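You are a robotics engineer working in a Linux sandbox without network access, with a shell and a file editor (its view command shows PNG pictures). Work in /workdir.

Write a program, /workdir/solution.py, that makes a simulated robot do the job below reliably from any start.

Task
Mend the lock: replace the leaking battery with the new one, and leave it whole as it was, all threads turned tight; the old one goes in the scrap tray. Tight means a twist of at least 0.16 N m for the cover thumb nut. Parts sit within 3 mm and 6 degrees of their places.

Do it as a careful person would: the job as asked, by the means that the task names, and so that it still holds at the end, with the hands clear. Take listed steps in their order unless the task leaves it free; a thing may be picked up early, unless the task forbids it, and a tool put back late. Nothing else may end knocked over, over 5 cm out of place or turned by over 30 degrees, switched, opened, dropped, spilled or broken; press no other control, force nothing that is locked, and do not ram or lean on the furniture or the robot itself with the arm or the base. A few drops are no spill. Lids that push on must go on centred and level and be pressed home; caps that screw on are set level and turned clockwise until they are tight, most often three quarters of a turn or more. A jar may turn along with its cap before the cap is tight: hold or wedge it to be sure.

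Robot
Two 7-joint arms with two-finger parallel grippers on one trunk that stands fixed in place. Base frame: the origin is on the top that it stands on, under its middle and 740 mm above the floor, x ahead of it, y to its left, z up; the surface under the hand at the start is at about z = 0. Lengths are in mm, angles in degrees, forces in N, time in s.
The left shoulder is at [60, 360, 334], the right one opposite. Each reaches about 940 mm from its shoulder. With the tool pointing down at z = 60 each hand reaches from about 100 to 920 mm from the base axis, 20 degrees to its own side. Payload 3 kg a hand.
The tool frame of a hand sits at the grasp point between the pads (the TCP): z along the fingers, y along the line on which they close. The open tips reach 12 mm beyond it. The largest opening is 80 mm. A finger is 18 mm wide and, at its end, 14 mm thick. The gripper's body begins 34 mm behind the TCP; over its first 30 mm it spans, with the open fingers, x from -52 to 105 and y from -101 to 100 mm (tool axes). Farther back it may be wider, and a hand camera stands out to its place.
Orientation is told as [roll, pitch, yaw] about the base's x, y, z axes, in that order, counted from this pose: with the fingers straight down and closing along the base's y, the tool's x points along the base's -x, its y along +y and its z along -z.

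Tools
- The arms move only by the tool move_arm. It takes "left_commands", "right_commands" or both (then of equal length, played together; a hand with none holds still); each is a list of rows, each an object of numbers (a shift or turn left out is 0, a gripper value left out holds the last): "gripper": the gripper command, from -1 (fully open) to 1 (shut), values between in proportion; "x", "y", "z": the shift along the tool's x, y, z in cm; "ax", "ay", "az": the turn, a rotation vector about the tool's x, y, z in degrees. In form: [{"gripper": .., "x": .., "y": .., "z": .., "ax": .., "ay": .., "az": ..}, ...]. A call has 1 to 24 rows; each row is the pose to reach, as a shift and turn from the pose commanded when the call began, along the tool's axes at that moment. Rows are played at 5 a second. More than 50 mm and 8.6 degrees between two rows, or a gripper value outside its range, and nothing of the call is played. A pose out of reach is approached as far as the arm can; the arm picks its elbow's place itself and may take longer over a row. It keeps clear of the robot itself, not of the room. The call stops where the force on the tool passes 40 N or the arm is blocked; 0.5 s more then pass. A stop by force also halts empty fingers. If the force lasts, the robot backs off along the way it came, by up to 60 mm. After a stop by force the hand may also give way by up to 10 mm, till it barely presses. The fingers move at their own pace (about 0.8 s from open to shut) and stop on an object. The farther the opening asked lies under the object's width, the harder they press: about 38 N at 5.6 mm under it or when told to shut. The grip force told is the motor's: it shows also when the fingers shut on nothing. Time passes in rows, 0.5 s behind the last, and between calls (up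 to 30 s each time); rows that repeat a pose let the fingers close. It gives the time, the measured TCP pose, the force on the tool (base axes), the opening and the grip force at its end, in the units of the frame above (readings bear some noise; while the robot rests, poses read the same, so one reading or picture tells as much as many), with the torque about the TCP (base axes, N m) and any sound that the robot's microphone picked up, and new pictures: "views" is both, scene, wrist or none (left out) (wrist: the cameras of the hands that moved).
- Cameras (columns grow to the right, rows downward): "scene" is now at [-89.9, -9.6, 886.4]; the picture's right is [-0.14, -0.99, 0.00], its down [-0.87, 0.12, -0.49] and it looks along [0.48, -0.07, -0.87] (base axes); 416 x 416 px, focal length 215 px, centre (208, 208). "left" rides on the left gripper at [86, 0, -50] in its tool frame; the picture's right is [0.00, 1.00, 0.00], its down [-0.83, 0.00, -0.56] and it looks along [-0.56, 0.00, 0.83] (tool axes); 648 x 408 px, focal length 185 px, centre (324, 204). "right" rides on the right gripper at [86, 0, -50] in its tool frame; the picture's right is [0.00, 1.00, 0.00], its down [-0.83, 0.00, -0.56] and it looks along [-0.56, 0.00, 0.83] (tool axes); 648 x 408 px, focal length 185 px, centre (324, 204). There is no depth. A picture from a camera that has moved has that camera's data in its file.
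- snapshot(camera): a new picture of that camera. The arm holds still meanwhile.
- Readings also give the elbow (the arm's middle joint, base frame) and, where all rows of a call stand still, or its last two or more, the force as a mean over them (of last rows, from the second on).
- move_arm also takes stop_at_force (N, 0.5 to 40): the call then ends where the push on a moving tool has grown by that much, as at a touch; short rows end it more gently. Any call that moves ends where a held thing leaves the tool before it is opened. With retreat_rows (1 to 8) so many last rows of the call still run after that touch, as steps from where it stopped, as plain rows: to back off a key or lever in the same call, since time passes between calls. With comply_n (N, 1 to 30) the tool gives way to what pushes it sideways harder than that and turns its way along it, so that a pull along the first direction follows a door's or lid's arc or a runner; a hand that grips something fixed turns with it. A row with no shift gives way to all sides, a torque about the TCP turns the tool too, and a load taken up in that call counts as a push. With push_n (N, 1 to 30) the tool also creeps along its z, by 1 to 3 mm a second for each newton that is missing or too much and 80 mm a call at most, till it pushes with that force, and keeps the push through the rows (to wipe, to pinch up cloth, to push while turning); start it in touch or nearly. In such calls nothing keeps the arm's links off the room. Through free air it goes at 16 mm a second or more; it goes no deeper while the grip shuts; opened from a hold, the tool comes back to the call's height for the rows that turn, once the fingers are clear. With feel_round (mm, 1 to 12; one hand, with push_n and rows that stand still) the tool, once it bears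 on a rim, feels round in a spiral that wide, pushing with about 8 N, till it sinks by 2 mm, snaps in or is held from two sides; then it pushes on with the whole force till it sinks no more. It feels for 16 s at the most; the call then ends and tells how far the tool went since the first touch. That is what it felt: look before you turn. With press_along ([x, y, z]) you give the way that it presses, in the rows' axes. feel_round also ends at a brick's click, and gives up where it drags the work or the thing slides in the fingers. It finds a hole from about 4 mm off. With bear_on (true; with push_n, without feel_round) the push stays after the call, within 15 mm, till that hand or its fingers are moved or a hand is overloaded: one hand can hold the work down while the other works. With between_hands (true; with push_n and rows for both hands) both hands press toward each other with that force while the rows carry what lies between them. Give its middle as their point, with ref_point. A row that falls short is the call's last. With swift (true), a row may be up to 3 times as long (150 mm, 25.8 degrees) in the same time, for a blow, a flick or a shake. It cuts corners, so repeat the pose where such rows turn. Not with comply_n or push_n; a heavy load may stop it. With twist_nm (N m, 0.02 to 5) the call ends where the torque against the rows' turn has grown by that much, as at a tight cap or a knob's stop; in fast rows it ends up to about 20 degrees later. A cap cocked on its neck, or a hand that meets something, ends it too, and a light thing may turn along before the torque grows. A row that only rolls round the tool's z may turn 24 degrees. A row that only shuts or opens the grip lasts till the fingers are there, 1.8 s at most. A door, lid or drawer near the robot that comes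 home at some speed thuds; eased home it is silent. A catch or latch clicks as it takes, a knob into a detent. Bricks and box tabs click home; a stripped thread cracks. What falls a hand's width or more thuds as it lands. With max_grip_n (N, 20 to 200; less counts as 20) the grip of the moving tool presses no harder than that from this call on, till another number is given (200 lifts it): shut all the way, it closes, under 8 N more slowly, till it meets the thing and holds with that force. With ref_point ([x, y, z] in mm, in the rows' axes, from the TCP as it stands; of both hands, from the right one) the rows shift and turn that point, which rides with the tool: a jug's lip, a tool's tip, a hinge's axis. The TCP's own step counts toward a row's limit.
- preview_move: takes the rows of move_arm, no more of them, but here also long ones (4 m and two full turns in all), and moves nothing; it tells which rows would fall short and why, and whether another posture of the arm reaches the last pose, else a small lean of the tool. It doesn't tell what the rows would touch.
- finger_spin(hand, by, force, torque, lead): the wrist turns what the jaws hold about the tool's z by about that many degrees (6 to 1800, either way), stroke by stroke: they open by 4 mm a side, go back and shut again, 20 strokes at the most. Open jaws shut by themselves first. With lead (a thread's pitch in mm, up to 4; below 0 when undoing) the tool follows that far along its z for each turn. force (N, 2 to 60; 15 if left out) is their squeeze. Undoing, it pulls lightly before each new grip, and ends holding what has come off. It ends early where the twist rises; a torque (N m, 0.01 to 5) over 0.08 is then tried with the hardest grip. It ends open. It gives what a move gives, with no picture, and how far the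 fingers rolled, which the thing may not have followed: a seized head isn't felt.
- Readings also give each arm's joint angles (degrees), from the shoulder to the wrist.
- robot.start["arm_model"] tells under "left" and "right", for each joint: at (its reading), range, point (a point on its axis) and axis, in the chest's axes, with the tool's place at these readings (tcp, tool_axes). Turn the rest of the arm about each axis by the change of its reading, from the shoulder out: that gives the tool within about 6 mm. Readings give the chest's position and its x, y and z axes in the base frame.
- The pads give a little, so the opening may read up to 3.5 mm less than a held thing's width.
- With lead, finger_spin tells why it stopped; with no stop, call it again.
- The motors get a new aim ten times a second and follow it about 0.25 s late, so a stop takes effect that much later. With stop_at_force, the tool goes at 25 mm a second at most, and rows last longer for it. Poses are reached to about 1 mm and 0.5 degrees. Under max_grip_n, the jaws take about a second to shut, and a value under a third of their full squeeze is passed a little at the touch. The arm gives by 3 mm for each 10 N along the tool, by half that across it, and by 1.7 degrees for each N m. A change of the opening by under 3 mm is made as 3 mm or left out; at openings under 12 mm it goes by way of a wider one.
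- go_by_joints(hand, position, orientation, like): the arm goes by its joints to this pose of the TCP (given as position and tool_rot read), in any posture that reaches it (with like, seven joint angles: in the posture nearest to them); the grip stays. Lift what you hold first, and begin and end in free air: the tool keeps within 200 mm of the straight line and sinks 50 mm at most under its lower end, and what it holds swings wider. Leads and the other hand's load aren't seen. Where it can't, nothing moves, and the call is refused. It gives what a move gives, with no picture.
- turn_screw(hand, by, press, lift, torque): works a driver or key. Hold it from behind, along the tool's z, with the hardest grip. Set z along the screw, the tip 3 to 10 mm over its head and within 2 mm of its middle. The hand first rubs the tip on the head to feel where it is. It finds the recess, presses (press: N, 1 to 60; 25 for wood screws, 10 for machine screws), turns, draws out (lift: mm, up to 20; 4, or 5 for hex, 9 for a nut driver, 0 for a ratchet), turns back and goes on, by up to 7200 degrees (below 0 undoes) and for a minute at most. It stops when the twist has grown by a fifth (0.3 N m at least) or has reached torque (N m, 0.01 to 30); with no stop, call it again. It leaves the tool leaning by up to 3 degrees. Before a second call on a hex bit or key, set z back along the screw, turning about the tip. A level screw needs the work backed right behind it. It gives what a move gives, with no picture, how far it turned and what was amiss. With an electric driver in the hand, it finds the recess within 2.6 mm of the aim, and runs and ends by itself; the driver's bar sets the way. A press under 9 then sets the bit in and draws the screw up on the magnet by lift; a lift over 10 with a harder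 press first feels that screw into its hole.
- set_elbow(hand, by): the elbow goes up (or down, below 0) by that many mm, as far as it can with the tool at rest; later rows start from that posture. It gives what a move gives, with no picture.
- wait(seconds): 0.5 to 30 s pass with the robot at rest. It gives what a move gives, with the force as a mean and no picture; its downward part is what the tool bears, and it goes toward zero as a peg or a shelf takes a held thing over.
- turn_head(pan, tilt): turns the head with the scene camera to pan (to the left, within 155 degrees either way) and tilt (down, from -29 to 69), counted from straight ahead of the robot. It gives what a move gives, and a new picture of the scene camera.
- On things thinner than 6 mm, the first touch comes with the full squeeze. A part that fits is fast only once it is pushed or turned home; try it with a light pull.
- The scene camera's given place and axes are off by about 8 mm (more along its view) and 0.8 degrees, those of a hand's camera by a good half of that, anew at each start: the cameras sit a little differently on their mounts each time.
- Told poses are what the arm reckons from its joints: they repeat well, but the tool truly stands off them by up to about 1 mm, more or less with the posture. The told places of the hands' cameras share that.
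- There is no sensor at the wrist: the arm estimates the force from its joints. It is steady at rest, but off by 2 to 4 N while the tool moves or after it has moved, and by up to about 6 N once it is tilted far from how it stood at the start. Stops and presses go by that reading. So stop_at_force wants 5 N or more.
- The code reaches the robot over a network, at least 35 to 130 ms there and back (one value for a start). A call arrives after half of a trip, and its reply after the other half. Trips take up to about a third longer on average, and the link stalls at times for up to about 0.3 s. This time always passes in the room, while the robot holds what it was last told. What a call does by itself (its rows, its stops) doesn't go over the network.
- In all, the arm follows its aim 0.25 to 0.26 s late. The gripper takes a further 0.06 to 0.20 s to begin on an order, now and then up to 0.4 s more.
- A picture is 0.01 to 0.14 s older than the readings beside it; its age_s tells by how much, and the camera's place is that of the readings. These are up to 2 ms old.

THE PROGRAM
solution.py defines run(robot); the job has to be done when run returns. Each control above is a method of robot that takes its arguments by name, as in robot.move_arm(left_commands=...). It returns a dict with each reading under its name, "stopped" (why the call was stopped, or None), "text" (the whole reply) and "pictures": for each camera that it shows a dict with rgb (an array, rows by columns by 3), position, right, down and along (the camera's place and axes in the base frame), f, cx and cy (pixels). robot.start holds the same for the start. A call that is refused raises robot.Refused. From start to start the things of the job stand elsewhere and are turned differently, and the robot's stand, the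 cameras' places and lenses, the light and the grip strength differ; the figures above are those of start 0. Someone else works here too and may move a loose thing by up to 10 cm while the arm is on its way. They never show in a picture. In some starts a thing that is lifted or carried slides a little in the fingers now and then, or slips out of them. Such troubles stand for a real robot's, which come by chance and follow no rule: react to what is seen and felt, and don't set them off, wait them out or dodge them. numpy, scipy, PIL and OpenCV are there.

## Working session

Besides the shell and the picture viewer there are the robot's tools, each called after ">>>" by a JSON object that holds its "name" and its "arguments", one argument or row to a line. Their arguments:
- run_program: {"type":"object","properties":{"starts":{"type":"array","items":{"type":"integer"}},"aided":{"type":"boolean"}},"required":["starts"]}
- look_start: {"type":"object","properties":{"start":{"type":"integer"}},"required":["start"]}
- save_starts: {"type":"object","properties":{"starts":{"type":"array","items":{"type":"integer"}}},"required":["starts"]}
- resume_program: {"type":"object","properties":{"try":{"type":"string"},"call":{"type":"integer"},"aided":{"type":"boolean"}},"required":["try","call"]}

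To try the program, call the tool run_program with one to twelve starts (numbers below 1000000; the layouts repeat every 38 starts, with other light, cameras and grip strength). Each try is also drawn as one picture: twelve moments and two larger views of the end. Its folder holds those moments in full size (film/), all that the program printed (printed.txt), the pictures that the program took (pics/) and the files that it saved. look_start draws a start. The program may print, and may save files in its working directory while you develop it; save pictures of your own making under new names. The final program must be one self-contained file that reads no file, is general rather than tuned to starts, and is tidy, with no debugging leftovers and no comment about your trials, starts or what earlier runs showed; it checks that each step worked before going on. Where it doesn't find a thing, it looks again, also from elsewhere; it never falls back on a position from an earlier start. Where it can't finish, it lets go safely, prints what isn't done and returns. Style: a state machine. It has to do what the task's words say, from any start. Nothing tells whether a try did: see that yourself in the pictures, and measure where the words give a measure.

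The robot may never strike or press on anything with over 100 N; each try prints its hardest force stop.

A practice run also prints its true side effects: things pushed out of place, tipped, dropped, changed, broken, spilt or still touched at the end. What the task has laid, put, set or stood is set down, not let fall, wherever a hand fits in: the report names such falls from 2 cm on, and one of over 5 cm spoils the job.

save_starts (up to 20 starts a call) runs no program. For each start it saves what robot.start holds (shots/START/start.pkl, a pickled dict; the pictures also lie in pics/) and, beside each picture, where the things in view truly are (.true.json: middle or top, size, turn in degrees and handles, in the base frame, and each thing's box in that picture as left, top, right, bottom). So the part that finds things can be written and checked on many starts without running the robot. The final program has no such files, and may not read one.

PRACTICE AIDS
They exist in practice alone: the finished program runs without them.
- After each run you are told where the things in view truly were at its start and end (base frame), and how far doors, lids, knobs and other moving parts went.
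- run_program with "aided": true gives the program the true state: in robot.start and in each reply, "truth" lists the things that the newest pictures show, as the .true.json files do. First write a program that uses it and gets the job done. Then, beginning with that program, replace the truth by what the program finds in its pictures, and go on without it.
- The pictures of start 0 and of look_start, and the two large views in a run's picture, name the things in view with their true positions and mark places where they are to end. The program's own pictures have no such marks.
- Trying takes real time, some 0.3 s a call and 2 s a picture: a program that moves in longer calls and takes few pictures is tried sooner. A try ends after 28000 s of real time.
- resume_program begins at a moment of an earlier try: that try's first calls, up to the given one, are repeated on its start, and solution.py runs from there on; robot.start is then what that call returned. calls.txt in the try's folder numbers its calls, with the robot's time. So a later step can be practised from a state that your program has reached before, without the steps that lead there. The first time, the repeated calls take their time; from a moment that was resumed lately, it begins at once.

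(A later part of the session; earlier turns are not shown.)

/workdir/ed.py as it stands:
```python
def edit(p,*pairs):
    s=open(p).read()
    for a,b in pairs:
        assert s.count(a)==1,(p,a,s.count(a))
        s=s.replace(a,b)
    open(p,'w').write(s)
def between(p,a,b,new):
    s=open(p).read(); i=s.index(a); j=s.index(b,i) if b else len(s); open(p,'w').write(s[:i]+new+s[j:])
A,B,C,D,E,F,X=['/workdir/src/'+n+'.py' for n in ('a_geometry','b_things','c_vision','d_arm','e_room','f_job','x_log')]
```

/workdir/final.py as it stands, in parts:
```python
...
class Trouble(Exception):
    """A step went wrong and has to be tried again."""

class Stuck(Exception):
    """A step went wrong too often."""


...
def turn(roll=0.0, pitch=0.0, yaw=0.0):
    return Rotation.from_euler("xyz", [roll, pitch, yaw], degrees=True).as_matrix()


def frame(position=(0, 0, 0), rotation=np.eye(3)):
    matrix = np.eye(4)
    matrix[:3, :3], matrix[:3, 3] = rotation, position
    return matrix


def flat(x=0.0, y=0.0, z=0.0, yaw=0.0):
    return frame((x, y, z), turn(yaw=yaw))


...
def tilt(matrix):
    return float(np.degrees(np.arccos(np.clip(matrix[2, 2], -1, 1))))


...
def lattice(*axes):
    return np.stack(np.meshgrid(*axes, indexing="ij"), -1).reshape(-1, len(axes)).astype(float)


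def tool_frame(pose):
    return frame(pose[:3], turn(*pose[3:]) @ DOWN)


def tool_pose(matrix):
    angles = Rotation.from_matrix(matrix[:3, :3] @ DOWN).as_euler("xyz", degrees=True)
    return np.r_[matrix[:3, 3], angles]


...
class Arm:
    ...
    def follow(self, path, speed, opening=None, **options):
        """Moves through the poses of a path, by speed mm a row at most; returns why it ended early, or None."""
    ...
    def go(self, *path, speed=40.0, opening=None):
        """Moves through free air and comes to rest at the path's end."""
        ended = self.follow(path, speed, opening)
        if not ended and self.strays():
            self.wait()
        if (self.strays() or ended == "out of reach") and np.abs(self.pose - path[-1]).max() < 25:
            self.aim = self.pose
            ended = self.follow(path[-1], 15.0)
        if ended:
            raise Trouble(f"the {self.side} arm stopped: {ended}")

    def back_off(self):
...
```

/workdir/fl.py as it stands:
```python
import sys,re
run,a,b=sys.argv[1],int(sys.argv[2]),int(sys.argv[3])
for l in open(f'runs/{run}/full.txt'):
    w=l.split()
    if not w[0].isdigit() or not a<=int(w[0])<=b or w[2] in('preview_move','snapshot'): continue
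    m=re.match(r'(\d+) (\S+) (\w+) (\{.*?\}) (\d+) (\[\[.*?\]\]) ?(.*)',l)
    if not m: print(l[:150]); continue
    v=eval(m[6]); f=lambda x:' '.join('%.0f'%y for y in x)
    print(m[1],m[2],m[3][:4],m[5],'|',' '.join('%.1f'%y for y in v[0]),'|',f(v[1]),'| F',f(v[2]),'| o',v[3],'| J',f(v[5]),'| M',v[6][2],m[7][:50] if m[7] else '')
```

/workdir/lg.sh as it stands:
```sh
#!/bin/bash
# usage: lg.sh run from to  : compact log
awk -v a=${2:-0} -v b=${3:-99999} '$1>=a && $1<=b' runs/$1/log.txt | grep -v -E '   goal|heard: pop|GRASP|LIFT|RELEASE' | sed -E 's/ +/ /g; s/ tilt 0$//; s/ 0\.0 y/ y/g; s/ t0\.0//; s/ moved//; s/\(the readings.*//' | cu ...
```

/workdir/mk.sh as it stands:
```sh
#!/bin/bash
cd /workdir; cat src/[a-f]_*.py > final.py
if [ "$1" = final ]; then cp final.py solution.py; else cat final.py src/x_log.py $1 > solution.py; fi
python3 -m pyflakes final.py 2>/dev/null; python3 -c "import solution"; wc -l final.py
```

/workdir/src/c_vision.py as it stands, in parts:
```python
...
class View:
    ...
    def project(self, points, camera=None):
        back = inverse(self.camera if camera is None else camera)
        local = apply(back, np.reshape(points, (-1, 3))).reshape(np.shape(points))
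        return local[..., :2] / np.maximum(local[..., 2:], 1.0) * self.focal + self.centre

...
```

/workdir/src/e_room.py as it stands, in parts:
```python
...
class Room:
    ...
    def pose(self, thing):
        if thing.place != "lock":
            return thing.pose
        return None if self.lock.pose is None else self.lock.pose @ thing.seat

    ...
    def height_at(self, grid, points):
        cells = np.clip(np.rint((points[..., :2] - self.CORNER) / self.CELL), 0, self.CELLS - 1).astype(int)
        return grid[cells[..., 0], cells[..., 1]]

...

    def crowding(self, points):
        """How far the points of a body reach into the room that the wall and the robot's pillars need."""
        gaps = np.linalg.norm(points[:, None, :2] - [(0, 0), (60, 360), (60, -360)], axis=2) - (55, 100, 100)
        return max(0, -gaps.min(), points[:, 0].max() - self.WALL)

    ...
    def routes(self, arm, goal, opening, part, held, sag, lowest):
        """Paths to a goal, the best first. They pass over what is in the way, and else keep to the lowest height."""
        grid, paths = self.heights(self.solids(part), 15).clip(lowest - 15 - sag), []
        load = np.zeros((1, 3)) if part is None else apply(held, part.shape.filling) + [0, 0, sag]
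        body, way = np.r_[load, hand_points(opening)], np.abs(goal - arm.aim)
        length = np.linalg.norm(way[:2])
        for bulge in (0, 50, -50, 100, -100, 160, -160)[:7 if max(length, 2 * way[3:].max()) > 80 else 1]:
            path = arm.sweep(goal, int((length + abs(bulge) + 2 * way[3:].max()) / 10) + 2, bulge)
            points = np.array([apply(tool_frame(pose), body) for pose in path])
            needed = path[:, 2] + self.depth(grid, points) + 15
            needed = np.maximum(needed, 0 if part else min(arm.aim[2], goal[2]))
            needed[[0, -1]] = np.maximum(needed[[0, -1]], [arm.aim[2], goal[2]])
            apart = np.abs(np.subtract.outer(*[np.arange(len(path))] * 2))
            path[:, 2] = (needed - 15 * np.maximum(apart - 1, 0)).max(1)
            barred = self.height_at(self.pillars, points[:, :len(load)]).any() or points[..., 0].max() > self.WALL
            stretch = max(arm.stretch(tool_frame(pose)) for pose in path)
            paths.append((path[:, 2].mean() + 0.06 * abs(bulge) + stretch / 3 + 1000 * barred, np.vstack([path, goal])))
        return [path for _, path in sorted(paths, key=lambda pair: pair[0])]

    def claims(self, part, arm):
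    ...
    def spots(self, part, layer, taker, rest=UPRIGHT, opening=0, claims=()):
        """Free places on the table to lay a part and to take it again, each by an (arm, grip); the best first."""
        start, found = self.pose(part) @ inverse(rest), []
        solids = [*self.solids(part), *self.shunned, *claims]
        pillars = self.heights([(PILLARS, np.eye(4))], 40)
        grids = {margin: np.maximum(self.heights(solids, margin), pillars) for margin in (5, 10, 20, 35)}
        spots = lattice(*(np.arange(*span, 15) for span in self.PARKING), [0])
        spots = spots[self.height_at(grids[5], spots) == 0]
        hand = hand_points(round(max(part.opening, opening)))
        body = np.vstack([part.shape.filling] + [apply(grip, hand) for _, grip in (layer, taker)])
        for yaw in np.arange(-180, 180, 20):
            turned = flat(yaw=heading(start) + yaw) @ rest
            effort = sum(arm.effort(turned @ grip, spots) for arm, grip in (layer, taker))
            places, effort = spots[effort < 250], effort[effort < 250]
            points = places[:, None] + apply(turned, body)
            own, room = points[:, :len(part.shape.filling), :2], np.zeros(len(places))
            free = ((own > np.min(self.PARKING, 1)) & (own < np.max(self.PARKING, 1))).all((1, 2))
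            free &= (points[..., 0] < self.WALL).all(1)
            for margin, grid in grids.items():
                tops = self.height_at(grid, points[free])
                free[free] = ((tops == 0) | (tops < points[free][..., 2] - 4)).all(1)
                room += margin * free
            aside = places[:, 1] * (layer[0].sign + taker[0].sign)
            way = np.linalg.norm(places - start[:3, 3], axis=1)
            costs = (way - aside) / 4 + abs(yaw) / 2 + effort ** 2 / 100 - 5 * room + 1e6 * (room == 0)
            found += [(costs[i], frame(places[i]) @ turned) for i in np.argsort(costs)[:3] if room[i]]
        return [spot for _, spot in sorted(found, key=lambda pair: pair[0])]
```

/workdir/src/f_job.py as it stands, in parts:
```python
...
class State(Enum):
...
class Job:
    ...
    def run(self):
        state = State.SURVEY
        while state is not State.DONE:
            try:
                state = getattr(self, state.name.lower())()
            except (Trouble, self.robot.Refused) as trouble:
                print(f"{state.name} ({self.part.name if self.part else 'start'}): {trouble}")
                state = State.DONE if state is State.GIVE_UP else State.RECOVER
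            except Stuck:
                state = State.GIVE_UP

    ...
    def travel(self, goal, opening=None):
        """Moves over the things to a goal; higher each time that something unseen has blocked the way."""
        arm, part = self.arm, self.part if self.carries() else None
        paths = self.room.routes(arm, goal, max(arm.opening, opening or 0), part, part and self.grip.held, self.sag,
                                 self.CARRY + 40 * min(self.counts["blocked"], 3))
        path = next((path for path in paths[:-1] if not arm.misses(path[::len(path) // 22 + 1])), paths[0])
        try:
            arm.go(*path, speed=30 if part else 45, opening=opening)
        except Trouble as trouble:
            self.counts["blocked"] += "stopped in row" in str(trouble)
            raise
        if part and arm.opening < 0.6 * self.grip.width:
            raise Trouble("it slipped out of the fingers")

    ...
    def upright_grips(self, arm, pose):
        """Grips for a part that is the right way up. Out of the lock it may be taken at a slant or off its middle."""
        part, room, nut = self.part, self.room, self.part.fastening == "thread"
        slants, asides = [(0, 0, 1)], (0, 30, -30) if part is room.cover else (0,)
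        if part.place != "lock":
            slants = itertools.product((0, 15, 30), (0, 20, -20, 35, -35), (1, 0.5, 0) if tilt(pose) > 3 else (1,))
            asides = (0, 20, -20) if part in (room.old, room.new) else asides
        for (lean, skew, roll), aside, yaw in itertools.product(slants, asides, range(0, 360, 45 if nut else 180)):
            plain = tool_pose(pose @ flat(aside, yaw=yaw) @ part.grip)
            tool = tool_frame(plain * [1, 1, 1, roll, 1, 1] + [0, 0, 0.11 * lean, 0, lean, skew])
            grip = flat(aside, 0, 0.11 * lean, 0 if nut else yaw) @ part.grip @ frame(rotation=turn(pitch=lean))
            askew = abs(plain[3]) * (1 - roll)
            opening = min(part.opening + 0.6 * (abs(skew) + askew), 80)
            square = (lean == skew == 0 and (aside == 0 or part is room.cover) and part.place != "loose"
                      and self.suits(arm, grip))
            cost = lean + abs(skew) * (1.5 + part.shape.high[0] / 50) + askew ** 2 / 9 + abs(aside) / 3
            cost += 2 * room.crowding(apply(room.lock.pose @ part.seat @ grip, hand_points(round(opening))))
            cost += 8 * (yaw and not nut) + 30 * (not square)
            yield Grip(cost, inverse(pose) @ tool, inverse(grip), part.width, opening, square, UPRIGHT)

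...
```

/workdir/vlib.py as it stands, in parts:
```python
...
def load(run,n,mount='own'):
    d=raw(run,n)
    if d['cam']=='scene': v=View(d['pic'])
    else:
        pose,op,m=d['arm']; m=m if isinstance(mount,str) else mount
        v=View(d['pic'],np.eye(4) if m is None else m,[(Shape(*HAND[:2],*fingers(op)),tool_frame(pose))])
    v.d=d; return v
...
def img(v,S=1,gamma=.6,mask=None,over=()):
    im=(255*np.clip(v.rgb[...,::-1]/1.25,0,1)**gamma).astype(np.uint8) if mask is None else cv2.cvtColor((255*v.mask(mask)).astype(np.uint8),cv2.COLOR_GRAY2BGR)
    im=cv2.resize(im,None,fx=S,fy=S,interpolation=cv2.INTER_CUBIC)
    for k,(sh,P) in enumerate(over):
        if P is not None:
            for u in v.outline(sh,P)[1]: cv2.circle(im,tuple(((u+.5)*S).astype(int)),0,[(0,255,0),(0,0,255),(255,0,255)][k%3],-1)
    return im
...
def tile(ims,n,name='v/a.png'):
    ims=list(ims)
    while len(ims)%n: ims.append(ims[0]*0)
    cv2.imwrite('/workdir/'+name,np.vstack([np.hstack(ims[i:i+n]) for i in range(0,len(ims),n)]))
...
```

```bash
cd /workdir; W=170 ./lg.sh 031_start50 830 1200 | head -70
```

```text
 877.0 #522 refit p65 lock 0.90 (0.5 -0.7 y0.1) ERR 0.1 -1.2 y0.4
 877.0 #522 refit p65 far nut 0.94 (0.2 0.3 y0.0) ERR -0.7 0.0 y-14.6
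 883.3 #525 REACH thumb turn l
 886.7 #529 refit p66 thumb turn 0.00 (-2.3 0.0 y0.2) ERR -45.8 52.7 y1.7
 886.7 #529 TROUBLE the thumb turn is not where it should be
 886.7 #529 RECOVER thumb turn l
 890.4 #532 FIND lock l
 905.1 #545 recog p69 3 lock (209.1 -117.7 y-117.6) 0.85 4.6s
 905.1 #545 settle lock table t0 ERR -1.2 -0.5 y0.4
 917.4 #548 FIND thumb turn l
 928.3 #560 recog p72 3 thumb turn (646.5 507.2 1.4 y102.1 t2.0) 0.94 3.3s
 928.3 #560 settle thumb turn table t0 ERR 2.4 1.0 y0.1
 928.3 #560 REACH thumb turn l
 938.2 #565 refit p73 thumb turn 0.98 (-0.8 -2.0 y0.9) ERR 1.6 -1.0 y1.0
 939.4 #566 ! move_arm stopped in row 3 (left hand): the force on the tool passed its limit at 40 N 
 939.4 #566 TROUBLE the left arm stopped: stopped in row 3 (left hand): the force on the tool passed its limit at 40 N 
 939.4 #566 RECOVER thumb turn l
 943.0 #569 FIND lock l
 960.0 #584 recog p76 3 lock (208.9 -117.8 y-117.6) 0.86 3.5s
 960.0 #584 settle lock table t0 ERR -1.0 -0.6 y0.4
 960.0 #584 REACH thumb turn l
 975.1 #590 ! move_arm stopped in row 1 (left hand): the force on the tool passed its limit at 44 N 
 975.1 #590 TROUBLE the left arm stopped: stopped in row 1 (left hand): the force on the tool passed its limit at 44 N 
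 975.1 #590 RECOVER thumb turn l
 978.6 #593 FIND lock l
 995.6 #608 recog p79 3 lock (208.4 -117.6 y-117.7) 0.82 3.9s
 995.6 #608 settle lock table t0 ERR -1.0 -1.2 y0.3
 995.6 #608 REACH thumb turn l
1009.0 #612 ! move_arm stopped in row 20 (left hand): the force on the tool passed its limit at 40 N 
1009.0 #612 TROUBLE the left arm stopped: stopped in row 20 (left hand): the force on the tool passed its limit at 40 N 
1009.0 #612 RECOVER thumb turn l
1012.6 #615 FIND lock l
1029.5 #630 recog p82 3 lock (208.8 -118.0 y-117.6) 0.85 3.6s
1029.5 #630 settle lock table t0 ERR -0.8 -0.6 y0.4
1029.5 #630 REACH thumb turn l
1041.9 #634 ! move_arm stopped in row 18 (left hand): the force on the tool passed its limit at 40 N 
1041.9 #634 TROUBLE the left arm stopped: stopped in row 18 (left hand): the force on the tool passed its limit at 40 N 
1041.9 #634 RECOVER thumb turn l
1045.5 #637 FIND lock l
1062.4 #652 recog p85 3 lock (208.6 -117.9 y-117.6) 0.89 3.5s
1062.4 #652 settle lock table t0 ERR -0.8 -0.8 y0.4
1073.3 #655 REACH thumb turn l
1075.9 #658 ! move_arm stopped in row 9 (left hand): the force on the tool passed its limit at 86 N 
1075.9 #658 TROUBLE the left arm stopped: stopped in row 9 (left hand): the force on the tool passed its limit at 86 N 
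1075.9 #658 RECOVER thumb turn l
1079.5 #661 FIND lock l
1096.1 #676 recog p88 3 lock (209.0 -117.9 y-117.6) 0.86 5.8s
1096.1 #676 settle lock table t0 ERR -1.0 -0.6 y0.4
1109.7 #679 REACH thumb turn l
1112.2 #682 ! move_arm stopped in row 9 (left hand): the force on the tool passed its limit at 42 N 
1112.2 #682 TROUBLE the left arm stopped: stopped in row 9 (left hand): the force on the tool passed its limit at 42 N 
1112.2 #682 RECOVER thumb turn l
1115.8 #685 FIND lock l
1132.3 #700 recog p91 3 lock (208.9 -118.0 y-117.7) 0.85 3.4s
1132.3 #700 settle lock table t0 ERR -0.9 -0.6 y0.3
1143.6 #703 REACH thumb turn l
1146.3 #706 ! move_arm stopped in row 9 (left hand): the force on the tool passed its limit at 40 N 
1146.3 #706 TROUBLE the left arm stopped: stopped in row 9 (left hand): the force on the tool passed its limit at 40 N 
1146.3 #706 RECOVER thumb turn l
1149.9 #709 FIND lock l
1166.4 #724 recog p94 3 lock (208.8 -117.8 y-117.6) 0.82 3.5s
1166.4 #724 settle lock table t0 ERR -0.9 -0.7 y0.4
1177.8 #727 REACH thumb turn l
1180.3 #730 ! move_arm stopped in row 9 (left hand): the force on the tool passed its limit at 40 N 
1180.3 #730 TROUBLE the left arm stopped: stopped in row 9 (left hand): the force on the tool passed its limit at 40 N 
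1180.3 #730 RECOVER thumb turn l
1180.3 #730 GIVE_UP thumb turn l
```

View /workdir/runs/031_start50/film.png

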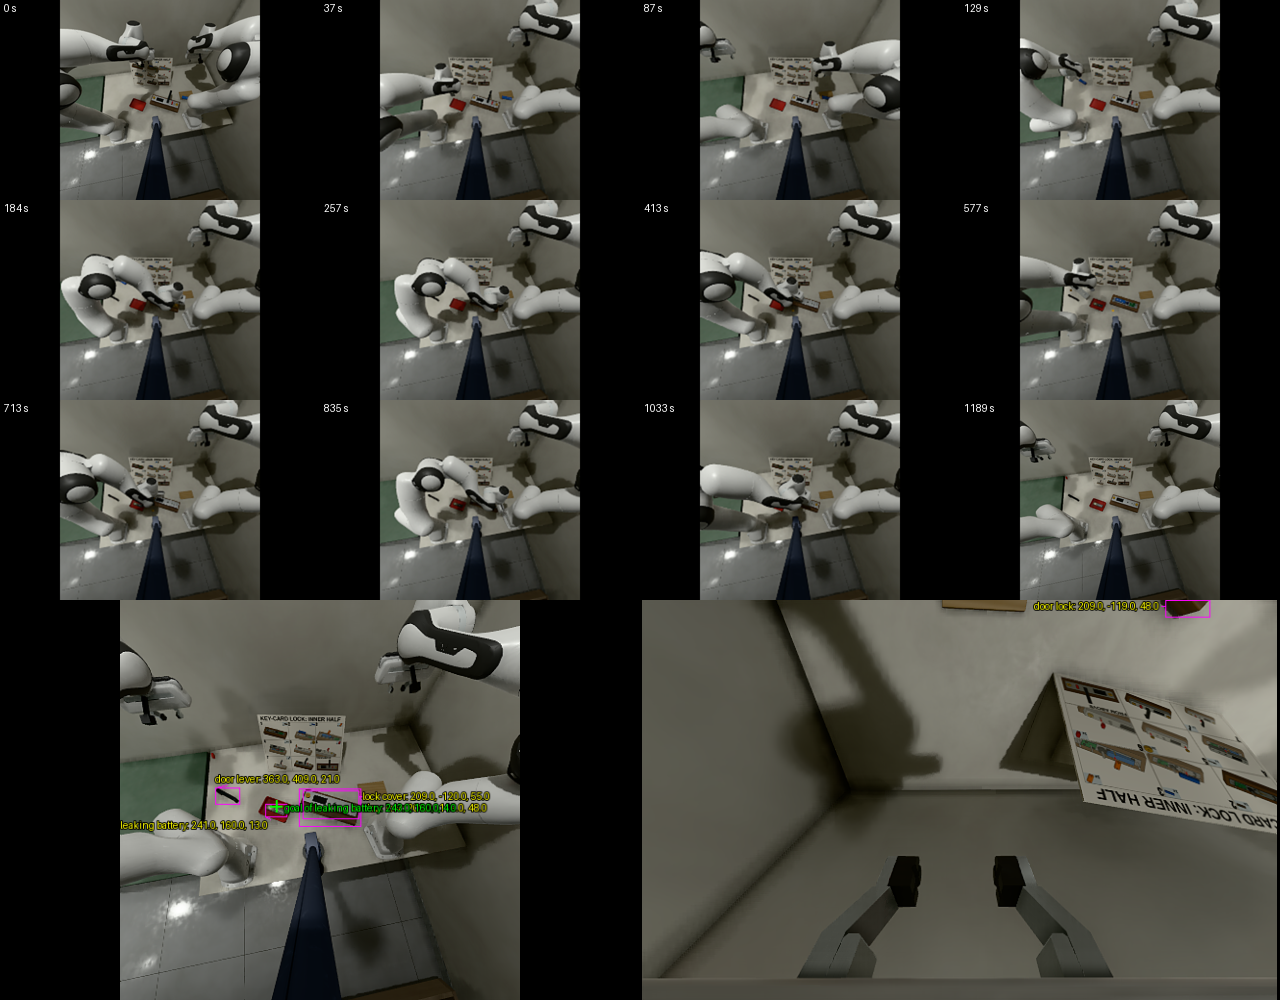

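```bash
cd /workdir; python3 fl.py 031_start50 548 735 | grep -B1 'passed\|force on the too' | cut -c1-150; grep -n 'LAY thumb' -A4 runs/031_start50/log.txt | cut -c1-150; cat > q10.py <<'E'
from vlib import *
ims=[]
for n in (70,71,72,73):
    v=load('031_start50',n); ims.append(img(v,1)); print(v.d['arm'][0].round())
tile(ims,2)
E
python3 q10.py
```

```text
564 938.2 move 13 | 645.8 508.0 85.0 | 0 -0 12 | F -2 -0 0 | o 29.0 | J 4 32 -19 115 17 35 -13 | M -0.01 
566 939.4 move 3 | 646.4 508.5 81.3 | -0 -1 12 | F -1 2 1 | o 29.0 | J 4 33 -18 115 18 34 -14 | M -0.13 stopped in row 3 (left hand): the force on the
--
589 974.1 wait 0 | 646.5 500.7 86.0 | 1 -1 11 | F -23 -12 6 | o 29.7 | J 1 31 -14 116 12 33 -10 | M -0.79 
590 975.1 move 1 | 646.6 503.2 85.9 | 0 -1 12 | F -2 2 0 | o 29.7 | J 0 31 -14 116 13 33 -10 | M 0.04 stopped in row 1 (left hand): the force on the t
--
655 1073.3 go_b 0 | 480.0 300.2 330.2 | 0 -0 0 | F 1 1 1 | o 79.8 | J 6 -21 2 141 1 60 7 | M 0.0 
658 1075.9 move 15 | 646.8 366.2 174.3 | -0 -0 4 | F -0 2 2 | o 32.9 | J 1 18 -2 119 1 42 3 | M 0.16 stopped in row 9 (left hand): the force on the to
--
679 1109.7 go_b 0 | 479.9 300.6 329.9 | -0 -0 0 | F -0 -0 2 | o 79.8 | J 5 -21 3 142 1 60 7 | M -0.05 
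682 1112.2 move 15 | 646.2 364.8 175.5 | 0 0 4 | F -2 1 4 | o 31.8 | J 0 18 -1 119 0 44 4 | M 0.05 stopped in row 9 (left hand): the force on the too
--
703 1143.6 go_b 0 | 480.3 300.8 330.3 | -0 0 0 | F -0 -0 3 | o 80.1 | J 5 -21 3 141 1 60 7 | M -0.02 
706 1146.3 move 15 | 647.0 365.4 176.7 | -0 0 5 | F -4 2 4 | o 31.8 | J 0 18 -1 119 1 43 4 | M 0.18 stopped in row 9 (left hand): the force on the too
--
727 1177.8 go_b 0 | 480.3 300.6 330.2 | -0 0 -0 | F -1 2 1 | o 80.1 | J 5 -21 3 141 1 60 7 | M 0.04 
730 1180.3 move 15 | 646.4 366.6 175.3 | 0 0 5 | F -1 3 1 | o 29.7 | J 0 18 -1 119 0 43 4 | M -0.14 stopped in row 9 (left hand): the force on the too
49: 183.5 #133 LAY thumb turn l
50- 196.3 #140    refit p24 new battery 0.98 moved (2.0 -0.7 0.0 y-0.0 t0.0) ERR 2.0 -0.6 0.0 y0.8 tilt 0
51- 196.3 #140    held p24 0.82 d -0.0 -0.7 a-0.0 op 12.6 ERR 0.7 1.0 -0.3 y0.3 tilt 0
52- 197.6 #141    goal [605.0, 450.0, 15.0, 0.0, 0.0, 12.3]
53- 201.0 #142    touch z14.8
[500. 341. 130.  -0.   0.  52.]
[500. 400. 175.   0.   0. -45.]
[ 501.  460.  140.    0.    0. -132.]
[646. 508.  85.   0.  -0.  12.]
```

View /workdir/v/a.png

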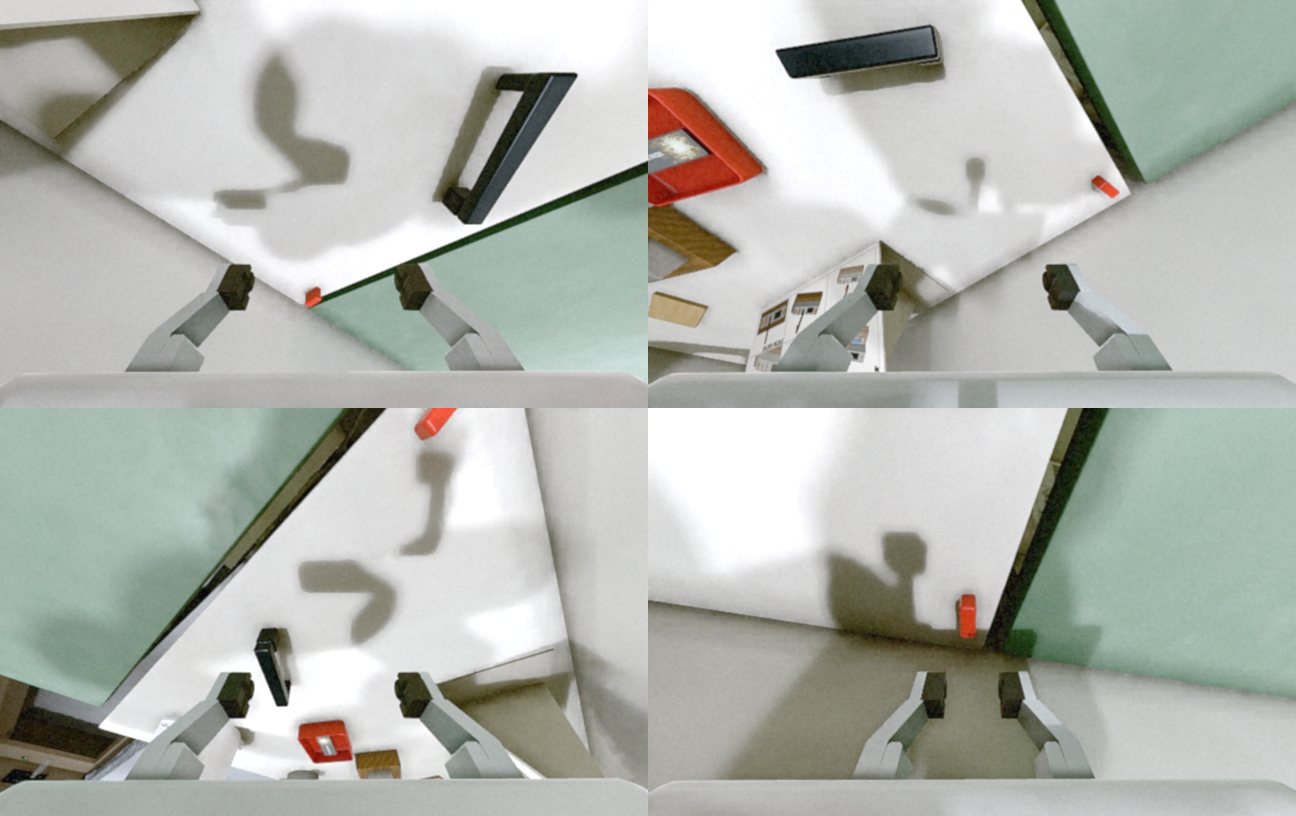

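```bash
cd /workdir; cat > q17.py <<'E'
from vlib import *
ims=[]; seen=set()
for run in sorted(os.listdir('runs'),reverse=True):
    if 'start' not in run or not os.path.exists(f'runs/{run}/p001.pkl'): continue
    lay=int(run.split('start')[1])%38
    if lay in seen: continue
    try: v=load(run,1)
    except Exception: continue
    if v.d['cam']!='scene': continue
    seen.add(lay)
    xs,ys=np.arange(900,-200,-6.),np.arange(800,-1000,-6.)
    P=lattice(xs,ys,[0]); px=v.project(P).reshape(len(xs),len(ys),2).astype(np.float32)
    im=cv2.remap(img(v),px,None,cv2.INTER_LINEAR)
    cv2.rectangle(im,((800-500)//6,(900-690)//6),((800+700)//6,(900-0)//6),(0,0,255),1); cv2.putText(im,str(lay),(3,14),0,.5,(0,255,255))
    ims.append(im)
print(len(ims)); tile(ims[:35],5)
E
python3 q17.py
```

```text
30
```

View /workdir/v/a.png

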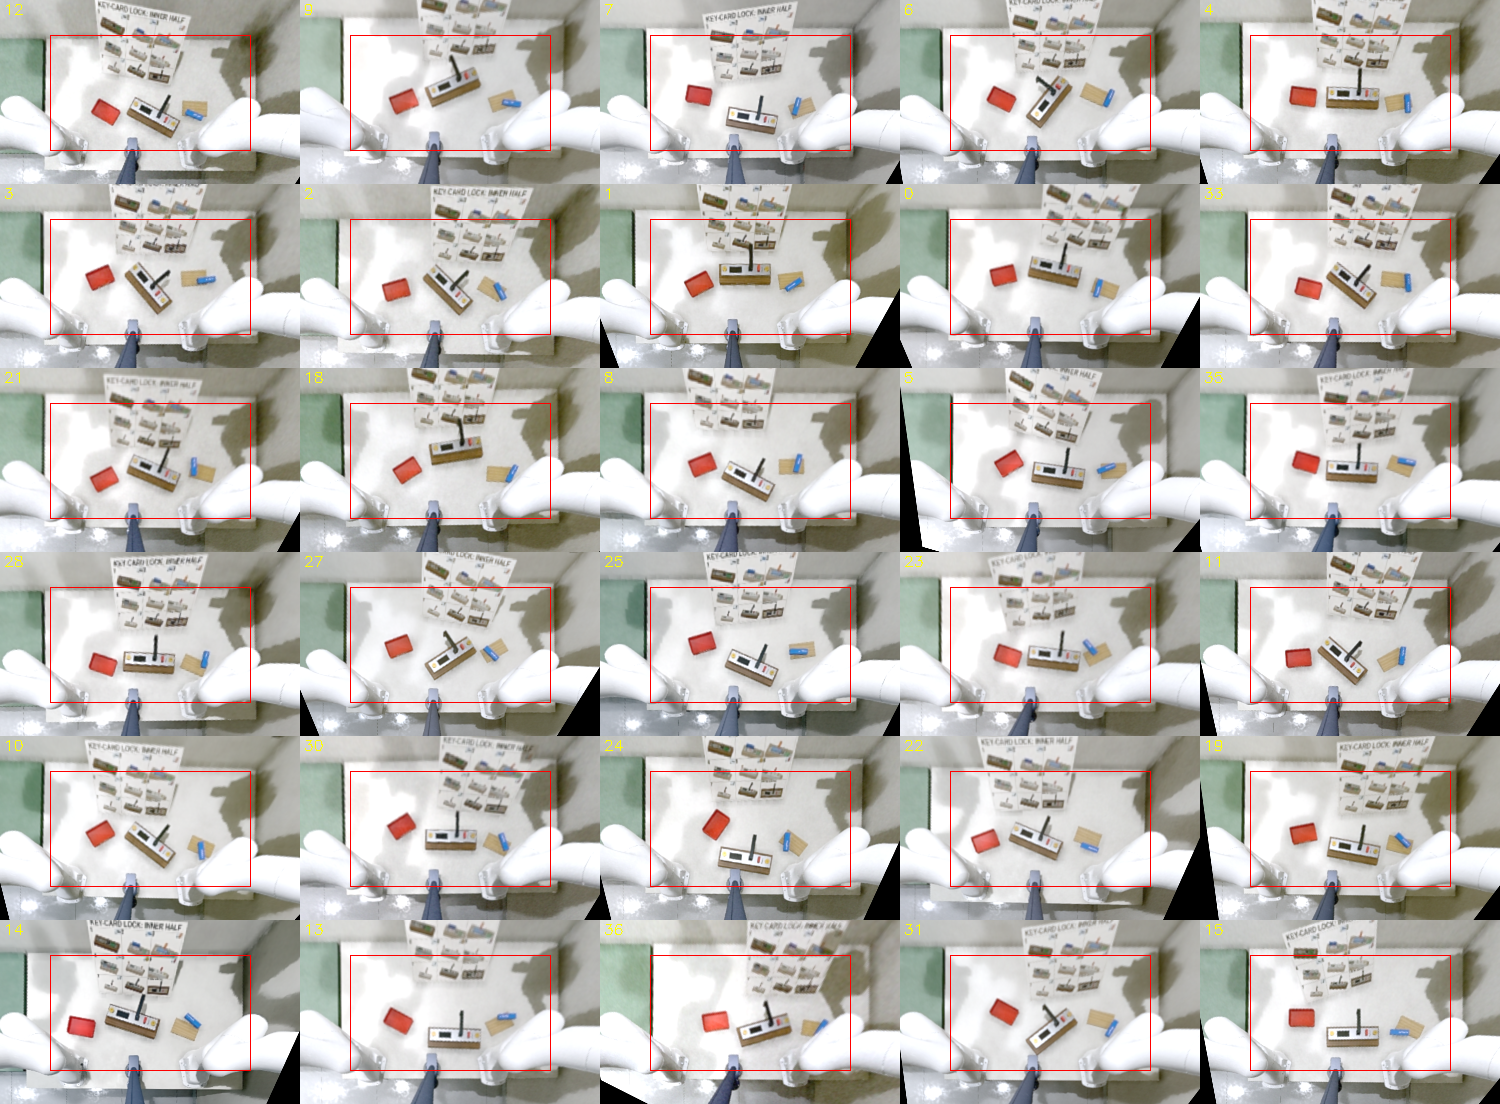

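```bash
cd /workdir; python3 - <<'E'
from ed import *
edit(A,('''class Stuck(''','''class Blocked(Trouble):
    """An arm met something on its way."""


class Stuck('''))
edit(D,('''            ended = self.follow(path[-1], 15.0)
        if ended:
            raise Trouble(f"the {self.side} arm stopped: {ended}")
''','''            ended = self.follow(path[-1], 15.0)
        if ended:
            raise (Trouble if ended == "out of reach" else Blocked)(f"the {self.side} arm stopped: {ended}")
'''))
edit(E,('''    def crowding(self, points):''','''    def past_wall(self, points):
        """How far points reach past where the wall may stand, which is at least behind all parts."""
        wall = max([self.WALL] + [part.pose[0, 3] + 10 for part in self.parts if part.place in ("table", "loose")])
        return max(points[..., 0].max() - wall, 0)

    def crowding(self, points):'''),
('''        return max(0, -gaps.min(), points[:, 0].max() - self.WALL)''','''        return max(-gaps.min(), 3 * self.past_wall(points))'''),
('''            barred = self.height_at(self.pillars, points[:, :len(load)]).any() or points[..., 0].max() > self.WALL
            stretch = max(arm.stretch(tool_frame(pose)) for pose in path)
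            paths.append((path[:, 2].mean() + 0.06 * abs(bulge) + stretch / 3 + 1000 * barred, np.vstack([path, goal])))
''','''            cost = path[:, 2].mean() + 0.06 * abs(bulge) + max(arm.stretch(tool_frame(pose)) for pose in path) / 3
            cost += 1000 * self.height_at(self.pillars, points[:, :len(load)]).any() + 50 * self.past_wall(points)
            paths.append((cost, np.vstack([path, goal])))
'''),
('''            costs = (way - aside) / 4 + abs(yaw) / 2 + effort ** 2 / 100 - 5 * room + 1e6 * (room == 0)
''','''            costs = (way - aside) / 4 + abs(yaw) / 2 + effort ** 2 / 100 - 5 * room + 1e6 * (room == 0)
            costs += (places[:, 0] - self.WALL + 160).clip(0)
'''))
edit(F,('''                state = State.DONE if state is State.GIVE_UP else State.RECOVER
''','''                self.counts["blocked"] += isinstance(trouble, Blocked)
                if isinstance(trouble, Blocked) and state in (State.REACH, State.GRASP):
                    self.failed.append(self.room.pose(self.part) @ self.grip.tool)
                state = State.DONE if state is State.GIVE_UP else State.RECOVER
'''),
('''        try:
            arm.go(*path, speed=30 if part else 45, opening=opening)
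        except Trouble as trouble:
            self.counts["blocked"] += "stopped in row" in str(trouble)
            raise
''','''        arm.go(*path, speed=30 if part else 45, opening=opening)
'''),
('''            slants = itertools.product((0, 15, 30), (0, 20, -20, 35, -35), (1, 0.5, 0) if tilt(pose) > 3 else (1,))
''','''            rolls = (1, 0.5, 0) if tilt(pose) > 3 else (1,)
            slants = itertools.product((0, 15, 30, -15, -28), (0, 20, -20, 35, -35), rolls)
'''),
('''            plain = tool_pose(pose @ flat(aside, yaw=yaw) @ part.grip)
            tool = tool_frame(plain * [1, 1, 1, roll, 1, 1] + [0, 0, 0.11 * lean, 0, lean, skew])
            grip = flat(aside, 0, 0.11 * lean, 0 if nut else yaw) @ part.grip @ frame(rotation=turn(pitch=lean))
''','''            plain, rise = tool_pose(pose @ flat(aside, yaw=yaw) @ part.grip), 0.11 * abs(lean)
            tool = tool_frame(plain * [1, 1, 1, roll, 1, 1] + [0, 0, rise, 0, lean, skew])
            grip = flat(aside, 0, rise, 0 if nut else yaw) @ part.grip @ frame(rotation=turn(pitch=lean))
'''),
('cost = lean + abs(skew)','cost = abs(lean) + abs(skew)'))
E
./mk.sh; cat t.py; grep -n "next((path for path in paths" src/f_job.py
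```

```text
1658 final.py
exec(open('final.py').read())
import json,pickle,time,sys
exec(open('src/x_layouts.py').read())
class Fake:
    start=pickle.load(open('shots/0/start.pkl','rb'))
def one(s):
    j=Job(Fake); room=j.room
    l=[t for c in ('scene','left','right') for t in json.load(open(f'shots/{s}/pics/000_{c}.true.json'))['things'] if t['name']=='leaflet'][0]
    room.leaflet.pose=flat(l['centre'][0]-15,l['centre'][1],0,l['yaw'])
    for th,(x,y,a) in zip((room.lock,room.new,room.tray),LAY[s]): th.pose=flat(x,y,8*(th is room.new),a); th.place='table'
    room.new.place='loose'; room.shunned=[(BOARD,room.new.pose)]
    out=[]; t0=time.time()
    for k in range(24):
        j.part,j.target=room.next_move(); p=j.part
        if p is None: break
        j.taker=min(j.arms,key=j.cost_to_put); j.arm=min(j.arms,key=j.cost_to_pick); g=j.grips(j.arm)[0]
        tag=p.name.split()[-1][:3]+(':'+j.arm.side[0]+j.taker.side[0] if 'right' in (j.arm.side,j.taker.side) else '')
        note=(' c%.0f'%g.cost if g.cost>19 else '')+(' t%.0f'%tilt(room.pose(p)@g.tool@frame(rotation=DOWN)) if tilt(room.pose(p)@g.tool@frame(rotation=DOWN))>1 else '')
        p.pose=room.pose(p); p.place='hand'; j.held=g.held; j.grip=g
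        if p is room.old or room.old.place=='lock':
            gr=np.maximum(room.heights(room.solids(),0),room.pillars)[30:170,40:265]
            im=cv2.resize(cv2.applyColorMap(np.clip(np.sqrt(gr)*20,0,255).astype(np.uint8),cv2.COLORMAP_TURBO)[::-1,::-1],None,fx=1.6,fy=1.6); cv2.putText(im,str(s),(2,12),0,.4,(255,255,255))
        if j.target=='table' or not g.square or j.arm is not j.taker:
            sp=j.free_spots(); taker=j.taker; grip=p.grip if j.suits(taker,p.grip) else flat(yaw=180)@p.grip
            note+=' NOSPOT'*j.counts['put',p,taker]+(' n%d'%len(sp))*(len(sp)<6)
            if not sp: out.append(tag+note+' FAIL'); break
            e=max(j.arm.effort(sp[0]@inverse(j.held),np.zeros(3)),taker.effort(sp[0]@grip,np.zeros(3)))
            note+=(' e%.0f'%e if e>60 else '')+(' relay' if j.target!='table' else ''); p.pose=sp[0]; p.place='table'
        else:
            p.place=j.target; p.fast=True
            if j.target=='tray': p.pose=room.tray.pose
        if note or ':' in tag: out.append(tag+note)
    return '%d: '%s+', '.join(out),im
from multiprocessing import Pool
res=Pool(2).map(one,[int(a) for a in sys.argv[1:]] or range(38),1)
for l,_ in res: print(l)
ims=[im for _,im in res][:6]
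while len(ims)%3: ims.append(ims[0]*0)
cv2.imwrite('v/a.png',np.vstack([np.hstack(ims[i:i+3]) for i in range(0,len(ims),3)]))
314:        path = next((path for path in paths[:-1] if not arm.misses(path[::len(path) // 22 + 1])), paths[0])
```

```bash
cd /workdir; python3 - <<'E'
from ed import *
edit(E,('''        return [path for _, path in sorted(paths, key=lambda pair: pair[0])]
''','''        paths.sort(key=lambda pair: pair[0])
        return [path for cost, path in paths if cost < paths[0][0] + 400]
'''))
E
./mk.sh; export OMP_NUM_THREADS=1 OPENBLAS_NUM_THREADS=1; time python3 t.py
```

```text
1659 final.py
0: bat c42
1: bat c33, bat:rr
2: bat c37, bat:rr
3: bat c59 t15
4: bat:rl c61 t30 n2 e231, bat:rr, bat c44 relay
5: bat c52 t15
6: bat:rl c52 t15, bat:rr
7: bat c34, bat:rr c26
8: bat c40, bat:rr
9: bat c51 t15, bat:rr
10: bat c82 e69
11: bat c56 t15, bat:rr
12: bat c98 t15, cov n3, bat:rr
13: bat c53 t15, nut c26, bat:lr relay, bat:rr, nut c26
14: bat c31, cov n3, bat:rr
15: bat c85, bat:rr
16: bat c59, bat c24
17: bat c32, bat:rr c31
18: bat:rl c70 t30, bat:rr
19: bat c56 t15, bat:rr c24
20: bat c32, bat:rr
21: bat c33, bat:rr
22: bat c60 t15 e96, cov n4, bat:rr
23: bat c53 t15 n3, bat:rr
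24: bat c67, nut c29, cla c52, bat c51, bat c29, cla c26
25: bat c46
26: bat c74 t15, tur c29
27: bat c39
28: bat:rl c66 t28, bat:rr
29: bat c39, bat:rr
30: bat c99 t15
31: bat:rl c62 t30 n2
32: bat c34, bat:rr
33: bat:rl c61 t15, bat:rr
34: bat c36
35: bat c64 t15 n1 e237
36: bat:rl c62 t30
37: bat c39, bat:rr
real	2m43.356s
user	5m14.524s
sys	0m6.772s
```

View /workdir/v/a.png

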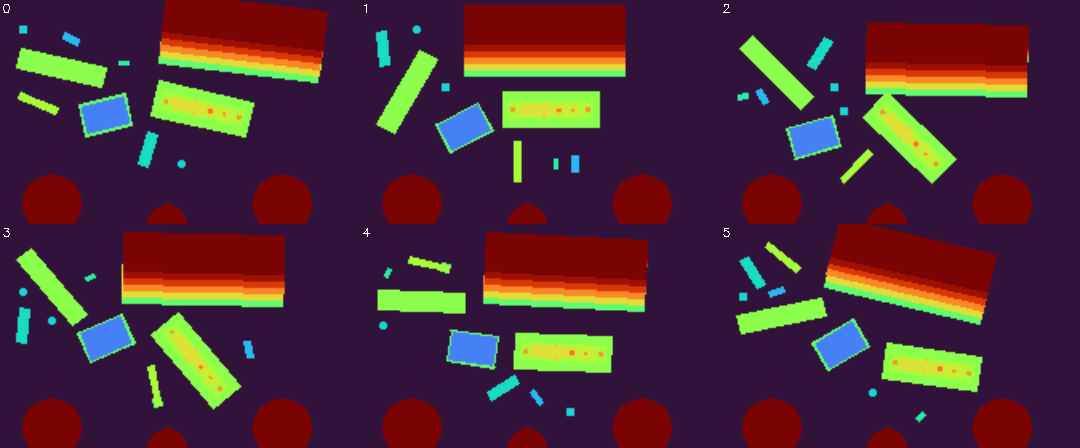

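```bash
cd /workdir; python3 - <<'E'
from ed import *
edit(F,('cost = abs(lean) + abs(skew)','cost = max(lean, -1.6 * lean) + abs(skew)'))
E
./mk.sh; export OMP_NUM_THREADS=1 OPENBLAS_NUM_THREADS=1; python3 t.py 35 4 28 31; cp -r src old/src_032
```

```text
1659 final.py
35: bat c73 t15 n1 e237
4: bat:rl c61 t30 n2 e231, bat:rr, bat c44 relay
28: bat c107 t15, bat:rr
31: bat:rl c62 t30 n2
```

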